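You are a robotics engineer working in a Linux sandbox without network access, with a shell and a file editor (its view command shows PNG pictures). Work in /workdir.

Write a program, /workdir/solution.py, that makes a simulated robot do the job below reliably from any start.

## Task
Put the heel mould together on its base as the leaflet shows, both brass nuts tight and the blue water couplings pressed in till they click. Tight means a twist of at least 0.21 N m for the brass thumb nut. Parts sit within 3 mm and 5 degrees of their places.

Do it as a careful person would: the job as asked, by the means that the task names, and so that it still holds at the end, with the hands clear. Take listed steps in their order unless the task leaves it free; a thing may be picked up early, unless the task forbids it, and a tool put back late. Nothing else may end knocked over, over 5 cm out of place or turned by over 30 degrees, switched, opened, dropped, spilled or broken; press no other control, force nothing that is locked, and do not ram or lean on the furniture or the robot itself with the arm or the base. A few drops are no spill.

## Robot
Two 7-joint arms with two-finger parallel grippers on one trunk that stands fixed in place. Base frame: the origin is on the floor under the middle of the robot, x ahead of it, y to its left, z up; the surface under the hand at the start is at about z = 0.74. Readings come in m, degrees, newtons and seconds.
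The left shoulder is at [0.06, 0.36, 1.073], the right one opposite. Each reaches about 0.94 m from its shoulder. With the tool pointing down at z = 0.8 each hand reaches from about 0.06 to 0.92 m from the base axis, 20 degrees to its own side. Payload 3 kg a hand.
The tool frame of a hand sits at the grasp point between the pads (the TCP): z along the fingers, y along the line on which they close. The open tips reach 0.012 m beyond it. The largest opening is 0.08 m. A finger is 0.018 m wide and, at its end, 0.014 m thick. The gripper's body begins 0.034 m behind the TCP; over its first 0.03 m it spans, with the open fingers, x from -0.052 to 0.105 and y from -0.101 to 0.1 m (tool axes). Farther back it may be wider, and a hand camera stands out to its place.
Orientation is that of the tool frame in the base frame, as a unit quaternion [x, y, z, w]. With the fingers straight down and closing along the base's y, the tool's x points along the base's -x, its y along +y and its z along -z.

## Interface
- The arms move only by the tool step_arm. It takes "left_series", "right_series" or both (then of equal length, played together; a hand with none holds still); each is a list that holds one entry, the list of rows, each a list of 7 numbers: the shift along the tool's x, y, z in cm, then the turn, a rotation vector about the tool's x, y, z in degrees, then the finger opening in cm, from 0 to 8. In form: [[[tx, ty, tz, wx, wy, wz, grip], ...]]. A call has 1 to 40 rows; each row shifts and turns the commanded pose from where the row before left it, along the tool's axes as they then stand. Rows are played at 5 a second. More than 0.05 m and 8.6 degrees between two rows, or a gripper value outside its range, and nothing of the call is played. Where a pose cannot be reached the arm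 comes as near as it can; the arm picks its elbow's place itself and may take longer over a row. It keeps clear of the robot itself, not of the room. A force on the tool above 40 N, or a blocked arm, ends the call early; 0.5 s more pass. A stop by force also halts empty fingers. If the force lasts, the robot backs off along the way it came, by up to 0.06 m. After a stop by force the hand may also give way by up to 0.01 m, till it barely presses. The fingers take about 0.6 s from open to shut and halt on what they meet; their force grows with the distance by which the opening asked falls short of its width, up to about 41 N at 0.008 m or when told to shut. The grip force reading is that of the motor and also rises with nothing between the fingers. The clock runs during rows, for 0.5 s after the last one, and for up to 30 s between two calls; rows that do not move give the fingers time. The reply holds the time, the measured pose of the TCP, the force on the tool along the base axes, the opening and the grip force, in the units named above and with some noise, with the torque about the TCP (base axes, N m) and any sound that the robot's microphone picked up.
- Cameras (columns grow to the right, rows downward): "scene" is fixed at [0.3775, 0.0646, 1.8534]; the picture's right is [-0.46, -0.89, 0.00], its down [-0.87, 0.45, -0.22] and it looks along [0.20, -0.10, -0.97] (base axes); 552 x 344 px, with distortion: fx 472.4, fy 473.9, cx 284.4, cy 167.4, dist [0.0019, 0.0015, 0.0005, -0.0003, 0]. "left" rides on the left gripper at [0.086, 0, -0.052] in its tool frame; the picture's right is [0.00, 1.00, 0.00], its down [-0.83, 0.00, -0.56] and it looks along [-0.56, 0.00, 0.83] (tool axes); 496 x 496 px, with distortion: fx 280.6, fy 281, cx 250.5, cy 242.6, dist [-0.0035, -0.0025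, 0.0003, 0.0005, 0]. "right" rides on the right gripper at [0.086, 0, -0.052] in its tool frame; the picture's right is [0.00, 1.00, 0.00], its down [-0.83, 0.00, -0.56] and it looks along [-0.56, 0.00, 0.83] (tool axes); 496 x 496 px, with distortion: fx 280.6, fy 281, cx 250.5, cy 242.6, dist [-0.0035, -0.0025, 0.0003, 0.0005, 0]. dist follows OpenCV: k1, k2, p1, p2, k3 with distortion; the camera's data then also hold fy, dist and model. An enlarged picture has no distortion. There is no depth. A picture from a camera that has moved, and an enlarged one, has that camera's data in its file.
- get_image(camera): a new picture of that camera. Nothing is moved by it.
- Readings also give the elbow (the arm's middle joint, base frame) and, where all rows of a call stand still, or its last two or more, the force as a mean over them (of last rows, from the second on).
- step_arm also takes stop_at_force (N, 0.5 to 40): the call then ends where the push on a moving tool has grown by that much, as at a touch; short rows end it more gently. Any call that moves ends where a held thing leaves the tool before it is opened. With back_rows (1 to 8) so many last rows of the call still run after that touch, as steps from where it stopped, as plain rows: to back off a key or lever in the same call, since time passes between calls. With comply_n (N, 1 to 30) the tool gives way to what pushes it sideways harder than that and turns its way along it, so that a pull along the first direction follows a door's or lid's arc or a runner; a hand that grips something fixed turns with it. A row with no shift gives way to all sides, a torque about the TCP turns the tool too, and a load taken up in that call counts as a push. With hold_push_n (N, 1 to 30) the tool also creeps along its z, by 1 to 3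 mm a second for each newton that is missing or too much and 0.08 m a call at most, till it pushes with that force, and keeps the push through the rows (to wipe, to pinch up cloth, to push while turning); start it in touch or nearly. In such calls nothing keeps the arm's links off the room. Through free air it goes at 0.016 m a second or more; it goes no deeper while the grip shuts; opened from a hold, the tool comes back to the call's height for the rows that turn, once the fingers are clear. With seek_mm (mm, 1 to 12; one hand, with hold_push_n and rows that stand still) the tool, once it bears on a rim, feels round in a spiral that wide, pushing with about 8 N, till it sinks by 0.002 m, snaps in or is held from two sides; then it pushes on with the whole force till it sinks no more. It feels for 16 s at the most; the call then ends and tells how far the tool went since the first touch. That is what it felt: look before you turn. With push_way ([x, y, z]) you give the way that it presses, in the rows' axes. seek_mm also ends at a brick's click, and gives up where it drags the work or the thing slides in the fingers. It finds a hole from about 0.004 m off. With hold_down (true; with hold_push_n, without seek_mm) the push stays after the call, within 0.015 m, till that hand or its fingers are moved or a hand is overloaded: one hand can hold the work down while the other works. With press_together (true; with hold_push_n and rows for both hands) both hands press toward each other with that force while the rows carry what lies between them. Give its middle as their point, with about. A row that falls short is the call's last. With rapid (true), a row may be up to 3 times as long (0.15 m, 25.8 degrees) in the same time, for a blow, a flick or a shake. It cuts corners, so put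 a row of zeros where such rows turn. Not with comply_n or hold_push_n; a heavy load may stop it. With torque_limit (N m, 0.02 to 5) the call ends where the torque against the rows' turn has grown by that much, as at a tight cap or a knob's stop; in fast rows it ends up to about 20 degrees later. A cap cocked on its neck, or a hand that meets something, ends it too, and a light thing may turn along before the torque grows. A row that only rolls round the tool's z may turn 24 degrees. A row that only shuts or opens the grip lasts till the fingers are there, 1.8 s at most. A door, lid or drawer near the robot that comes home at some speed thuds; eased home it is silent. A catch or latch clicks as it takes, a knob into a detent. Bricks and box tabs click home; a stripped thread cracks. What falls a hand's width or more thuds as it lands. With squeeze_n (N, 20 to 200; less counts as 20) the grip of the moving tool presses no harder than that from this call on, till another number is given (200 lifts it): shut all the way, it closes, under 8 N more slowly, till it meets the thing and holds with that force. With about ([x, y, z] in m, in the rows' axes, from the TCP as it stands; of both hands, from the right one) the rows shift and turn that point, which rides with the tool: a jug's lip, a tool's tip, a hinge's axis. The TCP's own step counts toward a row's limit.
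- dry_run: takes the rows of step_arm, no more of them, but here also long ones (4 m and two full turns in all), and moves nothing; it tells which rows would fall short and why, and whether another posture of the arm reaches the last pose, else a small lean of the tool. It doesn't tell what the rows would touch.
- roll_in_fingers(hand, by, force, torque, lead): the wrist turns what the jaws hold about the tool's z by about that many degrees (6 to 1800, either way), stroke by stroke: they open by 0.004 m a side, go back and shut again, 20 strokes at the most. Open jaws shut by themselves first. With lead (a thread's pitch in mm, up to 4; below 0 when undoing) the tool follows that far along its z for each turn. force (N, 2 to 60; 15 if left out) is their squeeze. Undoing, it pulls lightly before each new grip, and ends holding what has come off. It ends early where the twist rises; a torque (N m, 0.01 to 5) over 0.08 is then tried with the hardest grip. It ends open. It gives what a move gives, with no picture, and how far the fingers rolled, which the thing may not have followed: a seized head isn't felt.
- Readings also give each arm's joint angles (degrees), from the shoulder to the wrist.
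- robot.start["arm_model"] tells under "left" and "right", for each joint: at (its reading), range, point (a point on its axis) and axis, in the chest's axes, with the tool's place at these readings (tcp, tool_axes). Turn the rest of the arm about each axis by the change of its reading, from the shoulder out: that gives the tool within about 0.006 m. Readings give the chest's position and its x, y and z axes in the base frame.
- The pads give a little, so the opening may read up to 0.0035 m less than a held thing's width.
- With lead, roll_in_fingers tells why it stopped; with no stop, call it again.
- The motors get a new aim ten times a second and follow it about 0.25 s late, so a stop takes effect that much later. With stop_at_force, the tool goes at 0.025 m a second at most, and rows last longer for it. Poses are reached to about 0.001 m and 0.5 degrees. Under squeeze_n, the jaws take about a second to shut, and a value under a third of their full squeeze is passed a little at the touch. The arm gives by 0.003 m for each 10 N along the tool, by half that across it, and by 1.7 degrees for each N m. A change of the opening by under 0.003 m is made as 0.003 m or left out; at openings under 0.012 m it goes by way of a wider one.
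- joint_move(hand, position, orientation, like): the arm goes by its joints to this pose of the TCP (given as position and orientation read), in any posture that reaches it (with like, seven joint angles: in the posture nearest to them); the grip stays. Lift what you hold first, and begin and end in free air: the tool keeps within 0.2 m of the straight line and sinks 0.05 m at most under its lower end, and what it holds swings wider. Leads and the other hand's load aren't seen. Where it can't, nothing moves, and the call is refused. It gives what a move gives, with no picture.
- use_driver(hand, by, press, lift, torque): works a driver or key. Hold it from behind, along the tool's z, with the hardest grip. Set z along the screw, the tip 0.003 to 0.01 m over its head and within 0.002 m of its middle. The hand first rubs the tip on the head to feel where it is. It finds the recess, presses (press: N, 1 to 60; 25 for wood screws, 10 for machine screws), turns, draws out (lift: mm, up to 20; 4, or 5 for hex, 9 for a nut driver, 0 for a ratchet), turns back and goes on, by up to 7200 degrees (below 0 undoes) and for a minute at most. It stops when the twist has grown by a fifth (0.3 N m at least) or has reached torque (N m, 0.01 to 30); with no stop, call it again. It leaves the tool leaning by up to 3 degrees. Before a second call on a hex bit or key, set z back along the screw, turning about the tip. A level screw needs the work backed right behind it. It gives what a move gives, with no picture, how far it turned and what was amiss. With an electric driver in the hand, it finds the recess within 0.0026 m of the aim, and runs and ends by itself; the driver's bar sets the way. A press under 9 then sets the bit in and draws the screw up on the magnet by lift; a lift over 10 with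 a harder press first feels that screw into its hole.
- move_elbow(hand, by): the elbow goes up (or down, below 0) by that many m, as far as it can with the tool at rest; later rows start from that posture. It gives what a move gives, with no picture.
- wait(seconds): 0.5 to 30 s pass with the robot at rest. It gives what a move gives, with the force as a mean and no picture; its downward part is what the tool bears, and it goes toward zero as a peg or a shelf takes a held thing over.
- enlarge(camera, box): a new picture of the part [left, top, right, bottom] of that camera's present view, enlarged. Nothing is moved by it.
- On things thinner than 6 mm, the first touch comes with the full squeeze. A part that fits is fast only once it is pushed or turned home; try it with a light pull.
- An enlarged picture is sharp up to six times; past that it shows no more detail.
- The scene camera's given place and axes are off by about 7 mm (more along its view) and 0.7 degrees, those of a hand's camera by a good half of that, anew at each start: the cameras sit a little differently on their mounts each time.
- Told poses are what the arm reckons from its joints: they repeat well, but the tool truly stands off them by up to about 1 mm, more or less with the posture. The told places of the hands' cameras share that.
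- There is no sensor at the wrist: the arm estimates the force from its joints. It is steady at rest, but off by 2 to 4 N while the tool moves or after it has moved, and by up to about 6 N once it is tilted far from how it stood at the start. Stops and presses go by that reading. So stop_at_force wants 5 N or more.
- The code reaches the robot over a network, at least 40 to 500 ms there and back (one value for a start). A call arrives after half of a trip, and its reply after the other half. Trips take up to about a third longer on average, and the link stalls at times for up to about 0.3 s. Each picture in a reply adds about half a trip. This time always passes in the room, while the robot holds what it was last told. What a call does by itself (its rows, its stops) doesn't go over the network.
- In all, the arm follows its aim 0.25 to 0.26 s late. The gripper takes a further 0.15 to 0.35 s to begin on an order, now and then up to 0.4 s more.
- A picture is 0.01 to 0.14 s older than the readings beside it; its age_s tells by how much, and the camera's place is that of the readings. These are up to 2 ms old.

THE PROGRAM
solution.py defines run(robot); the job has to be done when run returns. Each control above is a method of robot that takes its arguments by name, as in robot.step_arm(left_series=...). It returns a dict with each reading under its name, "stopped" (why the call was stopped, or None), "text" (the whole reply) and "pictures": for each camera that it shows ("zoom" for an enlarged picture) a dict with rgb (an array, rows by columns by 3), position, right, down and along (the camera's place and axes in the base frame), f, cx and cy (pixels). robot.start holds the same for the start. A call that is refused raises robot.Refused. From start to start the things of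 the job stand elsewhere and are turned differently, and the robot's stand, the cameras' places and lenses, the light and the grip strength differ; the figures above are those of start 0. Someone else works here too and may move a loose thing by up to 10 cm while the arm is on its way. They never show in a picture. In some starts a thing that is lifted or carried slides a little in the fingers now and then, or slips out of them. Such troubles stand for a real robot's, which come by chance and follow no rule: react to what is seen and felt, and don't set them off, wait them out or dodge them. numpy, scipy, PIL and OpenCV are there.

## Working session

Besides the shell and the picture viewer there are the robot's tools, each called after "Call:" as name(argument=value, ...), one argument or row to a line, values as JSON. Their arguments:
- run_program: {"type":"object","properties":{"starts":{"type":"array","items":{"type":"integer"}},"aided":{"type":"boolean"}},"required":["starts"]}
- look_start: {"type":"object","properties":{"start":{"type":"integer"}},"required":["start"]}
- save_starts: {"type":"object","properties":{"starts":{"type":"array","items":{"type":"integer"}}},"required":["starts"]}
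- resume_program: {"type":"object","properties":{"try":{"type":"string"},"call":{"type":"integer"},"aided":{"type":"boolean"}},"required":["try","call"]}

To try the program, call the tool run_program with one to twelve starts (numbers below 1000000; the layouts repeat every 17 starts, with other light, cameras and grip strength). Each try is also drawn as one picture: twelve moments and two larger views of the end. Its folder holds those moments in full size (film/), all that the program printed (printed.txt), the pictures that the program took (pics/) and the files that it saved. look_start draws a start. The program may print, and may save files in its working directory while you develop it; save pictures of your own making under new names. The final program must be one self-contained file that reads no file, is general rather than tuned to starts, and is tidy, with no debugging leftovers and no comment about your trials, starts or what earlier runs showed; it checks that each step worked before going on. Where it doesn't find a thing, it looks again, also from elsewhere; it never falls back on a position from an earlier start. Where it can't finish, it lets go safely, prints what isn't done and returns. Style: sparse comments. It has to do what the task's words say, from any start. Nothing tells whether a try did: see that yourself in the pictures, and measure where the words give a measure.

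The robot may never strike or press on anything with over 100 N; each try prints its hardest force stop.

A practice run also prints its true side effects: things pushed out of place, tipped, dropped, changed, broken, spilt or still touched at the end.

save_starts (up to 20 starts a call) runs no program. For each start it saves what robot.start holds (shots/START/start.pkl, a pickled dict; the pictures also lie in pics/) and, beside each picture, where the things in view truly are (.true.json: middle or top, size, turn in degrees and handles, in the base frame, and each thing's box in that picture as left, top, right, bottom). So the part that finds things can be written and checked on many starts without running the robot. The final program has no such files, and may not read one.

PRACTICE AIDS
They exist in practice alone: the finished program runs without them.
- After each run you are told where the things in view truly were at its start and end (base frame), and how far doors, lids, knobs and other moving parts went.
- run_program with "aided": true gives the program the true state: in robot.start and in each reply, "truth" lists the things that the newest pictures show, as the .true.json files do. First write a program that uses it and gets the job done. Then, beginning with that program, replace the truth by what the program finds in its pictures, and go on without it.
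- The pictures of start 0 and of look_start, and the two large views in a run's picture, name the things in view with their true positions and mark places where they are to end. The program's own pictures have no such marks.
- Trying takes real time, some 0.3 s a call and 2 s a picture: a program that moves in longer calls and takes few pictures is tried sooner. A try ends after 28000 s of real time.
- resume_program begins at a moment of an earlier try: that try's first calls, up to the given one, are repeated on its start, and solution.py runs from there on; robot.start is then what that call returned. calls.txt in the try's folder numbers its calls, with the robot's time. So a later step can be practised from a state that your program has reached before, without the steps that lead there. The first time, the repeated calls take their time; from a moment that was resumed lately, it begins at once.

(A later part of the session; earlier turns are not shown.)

```bash
cd /workdir; ls; wc -l src/*; cat build.sh; cat res.sh
```

```text
S17
all.sh
build.sh
dev.py
e1.py
e2.py
e3.py
e30.py
e4.py
e5.py
e6.py
e7.py
e8.py
ed.py
final.py
g1.py
k1.py
k2.py
k3.py
k4.py
lg.sh
lib0.py
m1.py
m2.pkl
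m2.py
m3.py
m4.py
m5.py
m6.py
meas.py
mk.sh
mont.py
mv.sh
off.py
ortho.py
p1.py
p2.py
p3.py
p4.py
par.sh
pics
res.sh
rot.py
runs
shots
sim.py
sim2.py
sm.sh
solution.py
src
src_v5
src_v6
start0
t1.py
t10.py
t11.py
t2.py
t3.py
t4.py
t5.py
t6.py
t7.py
t8.py
t9.py
tmp.pkl
v
   236 src/a_geom.py
    48 src/a_note.py
   117 src/b_parts.py
   192 src/c_arm.py
   270 src/d_sight.py
   394 src/e_bench.py
   309 src/f_plan.py
   419 src/g_work.py
   242 src/h_job.py
  2227 total
#!/bin/bash
cat src/[a-y]_*.py "$@" > solution.py
#!/bin/bash
# res.sh TRY CLOCK [body.py] : builds solution.py that resumes from that checkpoint; prints the call number
cat src/[a-y]_*.py > solution.py
cat >> solution.py <<EOT

def run(robot):
    job = restore(robot, '$1/ck_$2.pkl')
    try:
        body(job)
    except (Trouble, Halt) as trouble:
        print('Giving up:', trouble)
        job.finish()
def body(job):
    job.assemble(); job.finish()
EOT
[ -n "$3" ] && cat $3 >> solution.py
grep -n " $2" runs/$1/calls.txt | cut -c1-100 | tail -3
```

```bash
cd /workdir; cat src/h_job.py
```

```text
class Job:
    def __init__(self, robot):
        state = dict(robot.start)
        self.arms = [Arm(robot, state, side) for side in ('left', 'right')]
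        self.bench = Bench(self.arms)
        self.planner, self.worker = Planner(self.bench, self.arms), Worker(self.bench, self.arms)
        self.sweeps, self.followed = 0, []

    def halves(self, arm, pose):
        self.worker.travel(arm, pose)
        return [arm.view(5, 30, 295, 320), arm.view(200, 30, 490, 320)]

    def find_base(self):
        views = []
        for x, y in ((0.5, 0), (0.6, 0.2), (0.55, -0.15), (0.42, 0.1)):
            views += self.halves(self.arms[0], Pose(attitude(0, 8), (x, y, TABLE + 0.4)))
            for pose in slabs(views, DARK, 90, 300, 22, np.arange(-45, 46, 2.5), 3):
                pose = settle(BASE, pose, views[-2:], Relief.BARE, 8, (-2, 0, 2), LOOSE)
                if judge(BASE, pose, views[-2:], Relief.BARE, 1).good:
                    return Pose(turn(Z, heading(pose.R[:, 0])), (*pose.p[:2], TABLE))
        raise Trouble('the base is not to be seen')

    def sweep(self, base, round_base=False):
        """Pictures of the whole table."""
        views = []
        for arm in self.arms:
            k = arm.sign
            for x, y, lean in ((-0.2, 0.1, 14), (-0.18, 0.31, 14), (0, 0.31, 12), (0.15, 0.3, 6), (0.25, 0.3, -2),
                               (0.14, 0.1, 6), (-0.02, 0.1, 14)):
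                with contextlib.suppress(Trouble):
                    views += self.halves(arm, arm.aiming(base((x, k * y, 0)), 0.35, attitude(0, lean)))
            for yaw, lean in ((60, 5), (-80, 5), (-170, 15)) if round_base else ():
                with contextlib.suppress(Trouble):
                    self.worker.travel(arm, arm.aiming(base((0, k * 0.04, 0.03)), 0.25, attitude(k * yaw, lean)))
                    views += [arm.look(base((0, k * y, 0.03)), 0.2) for y in (0.09, -0.04)]
        return views

    def comb(self, base):
        """Closer pictures of the table, from several sides."""
        return [view for y in (0.33, 0.11, -0.11, -0.33) for x in (0.2, 0.04, -0.12, -0.28)
                for view in self.worker.peer(base((x, y, 0.02)), 0.25, 0.28)]

    def survey(self):
        bench, base = self.bench, self.find_base()
        views = self.sweep(base, True)
        bench.map_table(views)
        bench.base = bench.add(BASE, calibrate(views, base))
        bench.add(LEAFLET, settle(LEAFLET, bench.base.pose.shifted(0.193 * X), views, bench.solids(), 30, (-3, 0, 3)))
        bench.find(views)
        bench.map_clutter(views)
        if bench.missing():
            bench.map_clutter(self.follow_hunches(views))

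    def follow_hunches(self, views, lead=None):
        """Looks closely where something like a missing part was seen, the nearer to a lead the sooner."""
        bench = self.bench
        for _ in range(4):
            hunches = [(merit - (0 if lead is None else np.linalg.norm(point - lead) / 0.1), shape, point)
                       for merit, shape, point in bench.hunches
                       if shape in bench.missing() and all(np.linalg.norm((point - old)[:2]) > 0.02 for old in self.followed)]
            if hunches:
                merit, shape, point = max(hunches, key=lambda hunch: hunch[0])
                note('hunch', shape.name, point.round(3), merit)
                self.followed.append(point)
                close = self.worker.peer(point, 0.17, 2 * shape.radius + 0.07, 3)
                views = views + close
                bench.find(close)
                if shape in bench.missing() and close:
                    bench.find_kind(shape, close, 2, [point[:2]])
        return views

    def take_stock(self, views, lead=None):
        self.bench.review(views)
        self.bench.find(views)
        self.follow_hunches(views, lead)

    def search_base(self, shape, lead):
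        """Close looks at the mould, where a part may have fallen into its slot or hardly shows by its colour."""
        bench, base = self.bench, self.bench.base.pose
        for y in sorted((-0.1, 0, 0.1), key=lambda y: np.linalg.norm(base((0, y, 0)) - lead)):
            views = self.worker.peer(base((0, y, 0.05)), 0.22, 0.19, 3)
            bench.review(views)
            for slot in self.empty(self.step()):
                if slot.shape in bench.missing() and abs(slot.local.p[1] - y) < 0.06:
                    bench.find_in_socket(slot.shape, bench.place_of(slot), views, 0.55)
            bench.find(views)
            if shape in bench.missing() and shape in (PIN, SEAT, PILLAR) and views:
                bench.find_kind(shape, views, 2, base(grid((-0.036, 0, 0.036), y + np.array((-0.034, 0, 0.034)), [0]))[:, :2])
            if shape not in bench.missing():
                return

    def search(self, shape):
        """Looks for a missing part: first where it was last seen, then all over the table."""
        bench, base = self.bench, self.bench.base.pose
        lead = np.r_[bench.leads[-1][:2], TABLE + 0.02] if bench.leads else base.p
        bench.hunches, self.followed, fresh, bench.leads = [], [], bool(bench.leads), []
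        near = (np.abs(base.local(lead)[:2]) < (0.1, 0.2)).all()
        if fresh:
            views = self.worker.peer(lead, 0.27, 0.32)
            bench.review(views)
            bench.find(views)
        if near and fresh:
            self.search_base(shape, lead)
        if shape in bench.missing():
            self.sweeps = 1 if fresh else self.sweeps + 1
            self.take_stock(self.sweep(base) if self.sweeps % 2 else self.comb(base), lead)
        if shape in bench.missing() and not (near and fresh) and self.sweeps == 1:
            self.search_base(shape, lead)
        if shape in bench.missing() and self.sweeps > 3:
            raise Halt(f'the {shape.name} is not to be found')

    def persist(self, done, step, tries):
        """Repeats a step till it is done, whatever goes wrong in it."""
        for _ in range(tries):
            if done():
                return
            try:
                self.unload() if self.worker.held else step()
            except Trouble as trouble:
                print('Retrying:', trouble)
            checkpoint(self)
        if not done():
            raise Halt('too many tries')

    def carry(self, moves):
        move = moves[0]
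        try:
            self.worker.transfer(move)
        except Mishap:
            self.planner.failed.append((move.grasp, 0.5))
            raise
        except Trouble:
            self.planner.failed += [(move.grasp, 3), (move.goal.pose @ move.held.inv(), 2)]
            raise

    def unload(self):
        self.carry(self.planner.unloading(self.worker.move, self.worker.held))

    def put_aside(self, thing, depth=0):
        """One move toward getting a thing onto a free part of the table."""
        riders = self.bench.riders(thing)
        if riders:
            return self.put_aside(riders[0], depth)
        moves = self.planner.aside(thing)
        self.carry(moves) if moves else self.make_room(thing, depth)

    def make_room(self, thing, depth=0):
        near = sorted((t for t in self.bench.loose() if t is not thing), key=lambda t: np.linalg.norm(t.middle - thing.middle))[:5]
        for group in [[t] for t in near] + [near[:n] for n in range(2, len(near) + 1)]:
            if depth < 2 and self.planner.can_take(thing, group):
                return self.put_aside(group[0], depth + 1)
        self.bench.mirages.append((thing.shape, thing.middle))
        self.bench.lose(thing)
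        raise Trouble(f'no grip is found on the {thing.shape.name}')

    def plate_is_near(self):
        return any(self.bench.base.pose.local(plate.middle)[0] < 0 for plate in self.bench.all(PLATE))

    def fetch_plate(self):
        """Once the blocks stand, there is no room for a hand between them and the leaflet."""
        bench = self.bench
        if not bench.all(PLATE):
            return self.search(PLATE)
        plate = bench.all(PLATE)[0]
        centre = bench.base.pose.local(plate.middle)
        hindering = bench.riders(plate)
        moves = [] if hindering else self.planner.aside(plate)
        if moves:
            return self.carry(moves)
        for thing in bench.loose():
            x, y, _ = bench.base.pose.local(thing.middle)
            if thing is not plate and 0.04 < x < centre[0] and abs(y - centre[1]) < 0.15 + thing.shape.radius:
                hindering.append(thing)
        if hindering:
            return self.put_aside(hindering[0])
        pulls = self.planner.pulls(plate)
        self.worker.pull(plate, pulls[0]) if pulls else self.make_room(plate)

    def empty(self, slots, tries=3):
        """The slots that are not done, but for those whose part has been given so many tries to make it fast."""
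        filled = [thing.slot for thing in self.bench.things if thing.done or thing.tries >= tries]
        return [slot for slot in slots if slot not in filled]

    def step(self):
        """The first step of the leaflet that is not done."""
        return next((step for step in STEPS if self.empty(step)), [])

    def fill(self):
        """One move toward doing that step."""
        bench, slots = self.bench, self.empty(self.step())
        shape = slots[0].shape
        for thing in bench.things:
            if thing.slot in slots:
                return self.worker.secure(thing)
        loose = [thing for thing in bench.loose() if thing.shape is shape]
        if not loose or bench.leads and bench.missing():
            return self.search(shape if shape in bench.missing() else bench.missing()[0])
        for thing, slot in itertools.product(loose, slots):
            if shape.alike(thing.pose, bench.place_of(slot)):
                thing.pose, thing.slot = shape.nearest(bench.place_of(slot), thing.pose), slot
                return self.worker.secure(thing)
        free = [thing for thing in loose if not bench.riders(thing)]
        strays = bench.riders(bench.base)
        moves = sorted((move for thing in free for move in self.planner.into(thing, slots)[:1]),
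                       key=lambda move: move.cost - 8 * (move.thing in strays))
        strays = [thing for thing in strays if not moves or thing is not moves[0].thing]
        if strays:
            return self.put_aside(strays[0])
        for thing in free:
            if not moves or moves[0].cost > 7:
                moves = sorted(moves + self.planner.by_way_of_table(thing, slots)[:1], key=lambda move: move.cost)
        if moves:
            return self.carry(moves)
        self.make_room(free[0]) if free else self.put_aside(bench.riders(loose[0])[0])

    def assemble(self):
        if not any(thing.slot for thing in self.bench.things):
            self.persist(self.plate_is_near, self.fetch_plate, 25)
        self.persist(lambda: not self.step(), self.fill, 120)

    def finish(self):
        for release in (self.unload, self.unload, self.worker.abandon):
            with contextlib.suppress(Trouble):
                if self.worker.held:
                    release()
        for arm in self.arms:
            with contextlib.suppress(Trouble):
                self.worker.park(arm)
        undone = self.empty([slot for step in STEPS for slot in step], np.inf)
        print('Not done: ' + ', '.join(slot.name for slot in undone) if undone else 'The mould is assembled.')


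def run(robot):
    job = Job(robot)
    try:
        job.survey()
        job.assemble()
    except (Trouble, Halt) as trouble:
        print('Giving up:', trouble)
    job.finish()
```

```bash
cd /workdir; cat src/e_bench.py
```

```text
CELL = 2 * MM
COUNTS = {RACK: 2, PLATE: 1, PIN: 2, CAVITY: 4, LOCK: 2, SEAT: 2, PILLAR: 2, NUT: 2, SPRUE: 2, COUPLING: 2}
MAIN_STUFF = {CAVITY: GREY, SEAT: DARK, LOCK: BRASS, NUT: BRASS, SPRUE: COPPER, COUPLING: BLUE, PIN: DARK, PILLAR: GREY}


class Thing:
    def __init__(self, shape, pose):
        self.shape, self.pose, self.slot = shape, pose, None
        self.fast, self.done, self.high, self.tries = False, False, 0.0, 0

    @property
    def middle(self):
        return self.pose(self.shape.middle)

    @property
    def height(self):
        return height_of(self.shape, self.pose)


def height_of(shape, pose):
    """How high over the table its lowest point is, in mm."""
    return (pose(shape.hull)[:, 2].min() - TABLE) / MM


def laid(shape, R):
    """The attitudes in which a part can rest, each reached from this one by the shortest turn; the nearest first."""
    if shape.period:
        ups = [*np.eye(3), *-np.eye(3)]
    else:
        ups = [turn(Z, heading(R[2])) @ (np.hypot(*rest[2, :2]), 0, rest[2, 2]) for rest in shape.rests]
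    return [swing(R @ up, Z) @ R for up in sorted(ups, key=lambda up: -up @ R[2])]


def lies_flat(shape, pose):
    """Whether it rests on the table itself."""
    return height_of(shape, pose) < 1.5 and angle(laid(shape, pose.R)[0][2], pose.R[2]) < (1 if shape is PLATE else 2.5)


def squared(shape, pose):
    """The pose put into the way of resting that it is close to, if there is one, and onto the table if it is that low."""
    axis = max(pose.R.T if shape.period else pose.R.T[2:], key=lambda a: abs(a[2]))
    if abs(axis[2]) > (0.9998 if shape is PLATE else 0.99):
        pose = pose.turned(swing(axis * np.sign(axis[2]), Z), pose(shape.middle))
    return shape.resting(pose.R, pose(shape.middle), TABLE) if height_of(shape, pose) < 1.5 else pose


def best_fit(fits):
    return max(fits, key=lambda fit: fit[0].weight, default=(Verdict(0, 0, -9), None))


def cell_of(points):
    """Rows and columns in the maps made by from_above."""
    cells = np.clip(np.round((points[..., :2] - Relief.LOW) / CELL).astype(int), 0, np.array(Relief.SIZE) // 2 - 1)
    return cells[..., 0], cells[..., 1]


def from_above(views, layers, height):
    """The mean of the views' layers on a level plane, and how many views show each cell."""
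    size = (Relief.SIZE[1] // 2, Relief.SIZE[0] // 2)
    total = np.zeros((*size[::-1], 2), np.float32)
    for view, (layer, valid) in zip(views, layers):
        camera = view.camera
        lens = np.c_[view.f / 2 * np.eye(3)[:, :2], np.r_[(view.centre - 0.5) / 2, 1]]
        H = lens @ np.c_[camera.R[1] * CELL, camera.R[0] * CELL, camera.local(np.r_[Relief.LOW, TABLE + height * MM])]
        both = np.dstack([layer * valid / 255, valid]).astype(np.float32)
        total += cv2.warpPerspective(both, H, size, flags=cv2.WARP_INVERSE_MAP | cv2.INTER_LINEAR)
    return total[..., 0] / np.maximum(total[..., 1], 0.5), total[..., 1]


def tints(views, stuff):
    return [(view.stuff[stuff], view.hand > 1) for view in views]


def peaks(image, apart, least, most=30):
    """The places (in m) of the highest local maxima of a map made by from_above."""
    rows, cols = np.nonzero((image >= cv2.dilate(image, disc(apart))) & (image > least))
    found = []
    for i in np.argsort(-image[rows, cols]):
        place = Relief.LOW + CELL * np.array([rows[i], cols[i]])
        if len(found) < most and all(np.linalg.norm(place - other) > apart * CELL for other in found):
            found.append(place)
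    return found


def specks(views, stuff):
    """Points in space at which several views agree on a small patch of one colour."""
    heights, layers = np.arange(12, 150, 4), tints(views, stuff)
    maps = np.array([cv2.GaussianBlur(share * (count > 1.5), (0, 0), 3) for share, count in (from_above(views, layers, h) for h in heights)])
    return [np.r_[p, TABLE + heights[maps[(..., *cell_of(p))].argmax()] * MM] for p in peaks(maps.max(0), 12, 0.3, 8)]


def slabs(views, stuff, width, length, height, yaws, most):
    """Rough poses of oblongs of one colour on the mat."""
    tint, mat = from_above(views, tints(views, stuff), height)[0], from_above(views, tints(views, MAT), height)[0]
    half = int(np.hypot(width, length) / 4 + 12)
    cells = grid(range(-half, half + 1), range(-half, half + 1), [0]) * 2
    best, best_yaw = np.zeros((2, *tint.shape), np.float32)
    for yaw in yaws:
        out = (np.abs(cells @ turn(Z, yaw))[:, :2] - (width / 2, length / 2)).max(1).reshape(2 * half + 1, -1)
        inner, halo = (out < 0) / (out < 0).sum(), ((out > 2) & (out < 16)) / ((out > 2) & (out < 16)).sum()
        score = cv2.filter2D(tint - 0.3 * mat, -1, inner - halo)
        best_yaw[score > best], best = yaw, np.maximum(score, best)
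    return [Pose(turn(Z, best_yaw[cell_of(p)]), (*p, TABLE)) for p in peaks(best, 30, 0.4, most)]


def calibrate(views, base):
    """Finds how each camera truly sits on its hand, from where the base appears in its pictures."""
    arms, bare = list({view.arm.side: view.arm for view in views}.values()), Relief()
    views = [v for v in views if v.find(base(BASE.points))[2].mean() > 0.3]
    spread = np.tile([3, 3, 7, 6, 6, 6, 0.6, 0.6, 0.6], len(arms))

    def unpack(x):
        own = dict(zip(arms, x[3:].reshape(-1, 9) * MM))
        return (Pose(turn(Z, x[2]) @ first.R, first.p + (x[0] * MM, x[1] * MM, 0)),
                {arm: Pose().twisted(own[arm][:6], np.zeros(3)) for arm in arms}, {arm: own[arm][6:] for arm in arms})

    def misses(x):
        pose, mounts, bias = unpack(x)
        off = np.concatenate([((v.pixel(pose(marks) + bias[v.arm], v.told @ mounts[v.arm]) - seen) * scale).ravel()
                              for v, marks, seen, scale in sightings]) / 0.4
        return np.r_[np.sign(off) * np.sqrt(4 * np.log1p(off ** 2 / 4)), x[3:] / spread]

    first, x = base, np.zeros(3 + len(spread))
    for reach, turns, doubt in ((16, (-2, 0, 2), (4, 4, 3, 0.4, 0.4, 2)), (4.5, (0,), (2, 2, 1, 0.2, 0.2, 1)),
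                                (0, (0,), (1, 1, 0.5, 0.1, 0.1, 0.3))):
        sightings = []
        for view in views:
            pose = settle(BASE, base, [view], bare, reach, turns, doubt)
            if judge(BASE, pose, [view], bare, 0.7).edges > 0.4:
                shown = BASE.points[view.find(pose(BASE.points))[2]]
                marks = shown.mean(0) + np.outer((-1, 1), Y * shown[:, 1].std())
                scale = np.linalg.norm(pose(marks[0]) - view.camera.p) / view.f / MM
                sightings.append((view, marks, view.pixel(pose(marks)), scale))
        if min(sum(s[0].arm is arm for s in sightings) for arm in arms) < 4:
            raise Trouble('the base is not seen well enough to calibrate the cameras')
        x = least_squares(misses, x).x
        base, mounts, _ = unpack(x)
        for arm in arms:
            arm.mount = mounts[arm]
    note('calibrate', len(sightings), len(views), x[3:].round(1), np.abs(misses(x)[:4 * len(sightings)]).mean() * 0.4)
    return base


def silhouette(view, things, grow=2):
    mask = np.zeros(view.hand.shape, np.uint8)
    for thing in things:
        for piece in thing.shape.pieces:
            points = thing.pose(piece)
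            if view.camera.local(points)[:, 2].min() > 0.01:
                cv2.fillConvexPoly(mask, cv2.convexHull((view.pixel(points) / 2).astype(np.int32)), 1)
    depth = (view.camera.p[2] - TABLE) / max(0.3, -view.camera.R[2, 2])
    return cv2.dilate(mask, disc(min(10, int(grow * MM * view.f / depth / 2) + 1))) > 0


def blends_in(thing, views, layers):
    """The share of a thing's surroundings that has its own colour."""
    around = [np.zeros(1)]
    for view, (layer, valid) in zip(views, layers):
        if view.find(thing.middle)[2]:
            around.append(layer[silhouette(view, [thing], 6) & ~silhouette(view, [thing], 2) & valid])
    return np.concatenate(around).mean() / 255


def best_views(views, point, most):
    """Those that show the point largest, and not at their rim."""
    around = point + corners((-8, -8, 0), (8, 8, 0)) * MM
    shown = [v for v in views if v.find(around)[2].all()]
    return sorted(shown, key=lambda v: np.linalg.norm(point - v.camera.p) / v.f)[:most]


class Bench:
    """What is known to stand on the table."""

    def __init__(self, arms):
        self.arms, self.things, self.base = arms, [], None
        self.leads, self.hunches, self.mirages = [], [], []
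        self.clutter = np.zeros(Relief.SIZE, np.float32)
        self.top = np.ones((Relief.SIZE[0] // 2, Relief.SIZE[1] // 2), np.uint8)

    def add(self, shape, pose):
        self.things.append(Thing(shape, pose))
        return self.things[-1]

    def all(self, shape):
        return [thing for thing in self.things if thing.shape is shape]

    def missing(self):
        return [shape for shape, count in COUNTS.items() if len(self.all(shape)) < count]

    def loose(self):
        return [t for t in self.things if t.slot is None and t.shape not in (BASE, LEAFLET, RACK)]

    def lose(self, thing):
        self.things.remove(thing)
        self.leads.append(thing.middle)

    def riders(self, thing):
        """The loose parts that lie on it."""
        own = Relief([thing])
        return [t for t in self.loose() if t.height > thing.height + 2 and (own.map[own.cells(t.pose(t.shape.hull))] > 0).any()]

    def relief(self, *but, least=0.0):
        return Relief([thing for thing in self.things if thing not in but], np.maximum(self.clutter, least))

    def solids(self, *but):
        return Relief([thing for thing in self.things if thing not in but])

    def overlaps(self, shape, pose, *but):
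        skin = pose(shape.skin[:200] - 1.4 * MM * shape.normals[:200])
        for thing in self.things:
            if thing not in but and np.linalg.norm(thing.middle - skin[0]) < thing.shape.radius + 2 * shape.radius:
                if thing.shape.inside(thing.pose.local(skin)).mean() > 0.04:
                    return True
        return False

    def find_large(self, shape, views, poses):
        """Adds the racks or the plate at those of the poses that the views bear out."""
        relief = self.solids()
        for verdict, pose in sorted(((judge(shape, pose, views, relief, 0.7), pose) for pose in poses), key=lambda f: -f[0].weight):
            note('  large', shape.name, pose.p.round(4), heading(pose.R[:, 0]), angle(pose.R[:, 2], Z), *verdict)
            if verdict.edges > 0.42 and shape in self.missing() and not self.overlaps(shape, pose):
                note('found', shape.name)
                self.add(shape, pose)

    def find_racks(self, views):
        poses = slabs(views, WOOD, 44, 164, 26, np.arange(0, 180, 5), 6) if RACK in self.missing() else ()
        self.find_large(RACK, views, [settle(RACK, pose, views, self.solids(), 7, (-2, 0, 2)) for pose in poses])

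    def find_plate(self, views):
        """By its outline if it lies on the mat, by its two blue rings if it lies on other things."""
        if PLATE not in self.missing():
            return
        relief = self.solids()
        poses = [settle(PLATE, pose, views, relief, 7, (-2, 0, 2)) for pose in slabs(views, GREY, 52, 286, 12, np.arange(0, 180, 2.5), 6)]
        for a, b in itertools.combinations(specks(views, BLUE), 2):
            if abs(np.linalg.norm(a - b) / MM - 2 * PORT_Y) < 10:
                y, near = unit(a - b), best_views(views, (a + b) / 2, 6)
                x = unit(np.cross(y, Z))
                rolled = [Pose(np.c_[x, y, np.cross(x, y)] @ turn(Y, roll), (a + b) / 2) @ Pose(p=-0.015 * Z) for roll in range(-48, 49, 8)]
                rough = ranked(PLATE, rolled, square(4, 2, range(-6, 7, 2)), near, relief, 150, 1.5)[0][1]
                poses.append(squared(PLATE, refine(PLATE, refine(PLATE, rough, near, relief, LOOSE, (4, 3)), views, relief, LOOSE)))
        self.find_large(PLATE, views, poses)

    def map_table(self, views):
        mat = from_above(views, tints(views, MAT), 0)[0] > 0.7
        _, labels, stats, _ = cv2.connectedComponentsWithStats(cv2.erode(mat.astype(np.uint8), disc(2)))
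        rows, cols = np.nonzero(labels == 1 + stats[1:, cv2.CC_STAT_AREA].argmax())
        self.top = cv2.fillConvexPoly(np.zeros_like(self.top), cv2.convexHull(np.c_[cols, rows].astype(np.int32)), 1)

    @property
    def rim(self):
        """A map of how far it is to the table's edge."""
        return cv2.distanceTransform(self.top, cv2.DIST_L2, 5) * CELL

    def map_clutter(self, views):
        """Whatever is not mat and not a known thing is taken to fill all the room that the pictures leave it."""
        layers = [(np.uint8(255) * (view.stuff[MAT] < 100), (view.hand > 1) & ~silhouette(view, self.things, 4)) for view in views]
        clutter, standing = np.zeros(self.top.shape, np.float32), None
        for height in range(5, 80, 10):
            share, count = from_above(views, layers, height)
            filled = cv2.morphologyEx(((share > 0.8) & (count > 0.9) & (self.top > 0)).astype(np.uint8), cv2.MORPH_OPEN, disc(3))
            standing = cv2.dilate(filled, disc(8)) if standing is None else standing
            clutter[(filled & standing) > 0] = (height + 10) * MM
        self.clutter = cv2.resize(clutter, Relief.SIZE[::-1], interpolation=cv2.INTER_NEAREST)

    def plausible(self, shape, pose):
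        middle = pose(shape.middle)
        x, y, _ = self.all(LEAFLET)[0].pose.local(middle)
        return (self.rim[cell_of(middle)] > 8 * MM and height_of(shape, pose) > -2 and (x < 0.003 or abs(y) > 0.205)
                and min(np.linalg.norm(middle - arm.shoulder) for arm in self.arms) < 0.97
                and sum(other is shape and np.linalg.norm(middle - place) < 0.015 for other, place in self.mirages) < 2)

    def identify(self, shape, spot, views, relief, rests, floors=(0,), reach=12, tilted=False):
        """The pose of a part near the spot that the pictures bear out best, with their verdict."""
        views, fits = best_views(views, np.r_[spot[:2], TABLE + 0.015 + np.mean(floors) * MM], 4), []
        for pose in hunt(shape, rests, spot, views[:3], relief, reach * max(1, shape.radius / 0.025), floors, tilted) if views else ():
            raised = tilted or height_of(shape, pose) > 2
            pose = refine(shape, pose, views, relief, LOOSE if raised else FLAT)
            if self.plausible(shape, pose) and not self.overlaps(shape, pose):
                verdict, odd = judge(shape, pose, views, relief, 0.6), abs(pose.R[2, 2] - shape.rests[0][2, 2]) > 0.1
                fits.append((verdict._replace(weight=verdict.weight - 0.5 * (int(odd) + raised + tilted)), pose))
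        return best_fit(fits)

    def examine(self, shape, spot, views, relief, depth, reach=12):
        """The best fit near a spot. Depth 0 tries the usual way of lying first, 1 all flat ways, 2 tilted ones too."""
        fits = [self.identify(shape, spot, views, relief, shape.rests if depth else shape.rests[:1], reach=reach)]
        if not depth and fits[0][0].weight > 0:
            fits.append(self.identify(shape, fits[0][1](shape.middle), views, relief, shape.rests[1:], reach=8))
        under = -relief.gap(np.r_[spot[:2], TABLE] + square(reach + (depth == 2) * shape.radius / MM / 2, 4)) / MM
        under = np.where(under < 100, under, 0)
        low, high = max(0, min(under.min(), under.max() - 30)), under.max()
        if high > 3 and (depth or fits[0][0].weight > 0):
            floors = np.arange(high, max(low, high - 33, 2), -3)
            fits.append(self.identify(shape, spot, views, relief, shape.rests, np.union1d(floors, np.round(under)), reach))
        if depth == 2 and high > 3 and best_fit(fits)[0].edges < 0.7:
            floors = np.arange(max(0, low - 14), high + 4, 4)
            fits.append(self.identify(shape, spot, views, relief, shape.tilts, floors, reach, True))
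        return best_fit(fits)

    def refit(self, thing, views):
        """A known thing's pose in new views, with their verdict; where they are in doubt, other ways of lying are tried too."""
        shape, old, relief = thing.shape, squared(thing.shape, thing.pose), self.solids(thing)
        doubt = FLAT if lies_flat(shape, old) else LOOSE if len(views) > 1 else (2, 2, 1, 1, 1, 4)
        pose = settle(shape, old, views, relief, 5, doubt=doubt)
        verdict = judge(shape, pose, views, relief, 0.6)
        if shape is not PLATE and (verdict.edges < 0.78 or old.R[2, 2] < 0.9):
            self.things.remove(thing)
            if len(views) > 1:
                other = self.examine(shape, thing.middle, views, relief, 1 + (verdict.edges < 0.65))
            else:
                other = self.identify(shape, thing.middle, views, relief, shape.rests, (max(0, thing.height),))
            self.things.append(thing)
            if other[0].edges > verdict.edges + 0.05:
                return other
        return verdict, pose

    def review(self, views):
        """Forgets the things that the views show to be gone."""
        for thing in [thing for thing in self.things if thing.shape not in (BASE, LEAFLET)]:
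            shape, relief, edges = thing.shape, self.solids(thing), []
            for view in best_views(views, thing.middle, 3):
                shown = sum(len(s.points) for s in sights(shape, thing.pose, [view], relief))
                if shown > max(20, 0.25 * len(shape.points)) and np.linalg.norm(thing.middle - view.camera.p) < 0.42:
                    edges.append(judge(shape, settle(shape, thing.pose, [view], relief, 3), [view], relief, 0.7).edges)
            note('  review', thing.shape.name, np.round(edges, 2)) if edges and max(edges) < 0.6 else 0
            if edges and max(edges) < 0.42 and (len(edges) > 1 or not thing.slot):
                note('gone', thing.shape.name, thing.middle.round(3))
                self.lose(thing)

    def seating(self, thing, views):
        """The pose of a part that should be in its slot, but may sit high or aside; with the share of its edges seen."""
        shape, relief, fits = thing.shape, self.solids(thing), []
        for shifts, doubt in ((np.zeros((1, 3)), (0.5, 0.5, 1)), (square(0, 1, range(28)), (0.4, 0.4, 3)), (square(12, 1.5), (3, 3, 0.4))):
            start = thing.pose.shifted(shifts[scan(shape, thing.pose, shifts, views, relief, 100).argmax()])
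            pose = refine(shape, start, views, relief, (*doubt, 1, 1, 1))
            fits.append((judge(shape, pose, views, relief).edges - 0.04 * len(fits), pose))
        shot(views[-1], [(shape, max(fits, key=lambda fit: fit[0])[1])], 'seat')
        note('  seated', np.round([f[0] for f in fits], 2), ((max(fits, key=lambda fit: fit[0])[1](shape.middle) - thing.middle) / MM).round(1), thing.fast)
        return max(fits, key=lambda fit: fit[0])

    def place_of(self, slot):
        return self.all(slot.host)[0].pose @ slot.local

    def find_in_socket(self, shape, place, views, least):
        """Adds a part that stands in a hole, even askew or not all the way down."""
        views, relief, pivot = best_views(views, place(shape.middle), 4), self.solids(), place.p + 0.01 * Z
        poses = [place] + [place.turned(turn(level(way), lean), pivot) for lean in (4, 8, 12) for way in range(0, 360, 240 // lean)]
        fits = []
        for rough in [place] + [pose for _, pose in ranked(shape, poses, square(1.5, 1.5, range(0, 16, 2)), views, relief)[:3]]:
            pose = refine(shape, rough, views, relief, (1, 1, 2, 1.5, 1.5, 1))
            verdict = judge(shape, pose, views, relief, 0.7)
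            if self.plausible(shape, pose) and not self.overlaps(shape, pose, *self.all(RACK)) and verdict.weight > 2.2:
                fits.append((verdict._replace(weight=verdict.edges - 0.1 * (rough is not place)), pose))
        verdict, pose = best_fit(fits)
        note('  socket', shape.name, place.p.round(3), pose and angle(pose.R[:, 2], Z), pose and (pose.p[2] - place.p[2]) / MM, *verdict)
        if verdict.edges > least:
            self.add(shape, pose)

    def find(self, views):
        """Adds missing things that the views show: on the mat first, then on top of other things."""
        self.find_racks(views)
        self.find_plate(views)
        for rack, end in itertools.product(self.all(RACK), (-1, 1)):
            place = rack.pose @ Pose(p=(0, end * 0.06, 0.004))
            if PILLAR in self.missing() and not self.overlaps(PILLAR, place, rack):
                self.find_in_socket(PILLAR, place, views, 0.45)
        for depth, shape in itertools.product((0, 1), MAIN_STUFF):
            if shape in self.missing() and views:
                self.find_kind(shape, views, depth)

    def find_kind(self, shape, views, depth, spots=None):
        """Fits a kind of part at the spots, or else where its colour shows; what comes close is kept as a hunch."""
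        stuff, relief = MAIN_STUFF[shape], self.solids()
        hiding = [t for t in self.things if not depth or t.shape is LEAFLET or (t.shape.stuff == stuff).mean() > 0.5]
        masks = [silhouette(view, hiding) for view in views]
        layers = [(view.stuff[stuff] * ~mask, (view.hand > 1) & ~mask) for view, mask in zip(views, masks)]
        tall, size = np.ptp(shape.hull[:, 2]) / MM, min(shape.radius, 0.03) / CELL
        heights = range(8, 130, 12) if depth else (12,) if shape is PILLAR else (0.9 * tall, 0.5 * tall)
        maps = (from_above(views, layers, height)[0] for height in heights)
        blobs = np.max([cv2.GaussianBlur(t, (0, 0), size / 3) - cv2.GaussianBlur(t, (0, 0), size * 1.2) * 1.5 for t in maps], 0)
        if spots is None:
            spots = peaks(blobs * self.top, max(5, int(size / 2)), 0.12, 3 + 3 * (COUNTS[shape] - len(self.all(shape))))
        fits = [(*self.examine(shape, spot, views, relief, depth, 12 + 4 * depth), spot) for spot in spots]
        for verdict, pose, spot in sorted(fits, key=lambda fit: -fit[0].weight):
            blend = 0.3 if pose is None else blends_in(Thing(shape, pose), views, layers)
            good = verdict.good and verdict.weight > (3.5, 2.2, 3)[depth] and (blend < 0.35 or verdict.edges > 0.7)
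            if pose is not None: note('found' if good else '  no', shape.name, pose(shape.middle).round(4), int(angle(pose.R[:, 2], Z)), *verdict, blend, depth)
            if good and shape in self.missing() and not self.overlaps(shape, pose):
                self.add(shape, pose)
            elif depth < 2 and (pose is None or not self.overlaps(shape, pose)):
                point = pose(shape.middle) if verdict.weight > 0.8 else np.r_[spot, TABLE + 0.012 - relief.gap(np.r_[spot, TABLE])]
                self.hunches.append((max(verdict.weight, 0) + 3 * blobs[cell_of(spot)] - 3 * blend, shape, point))
```

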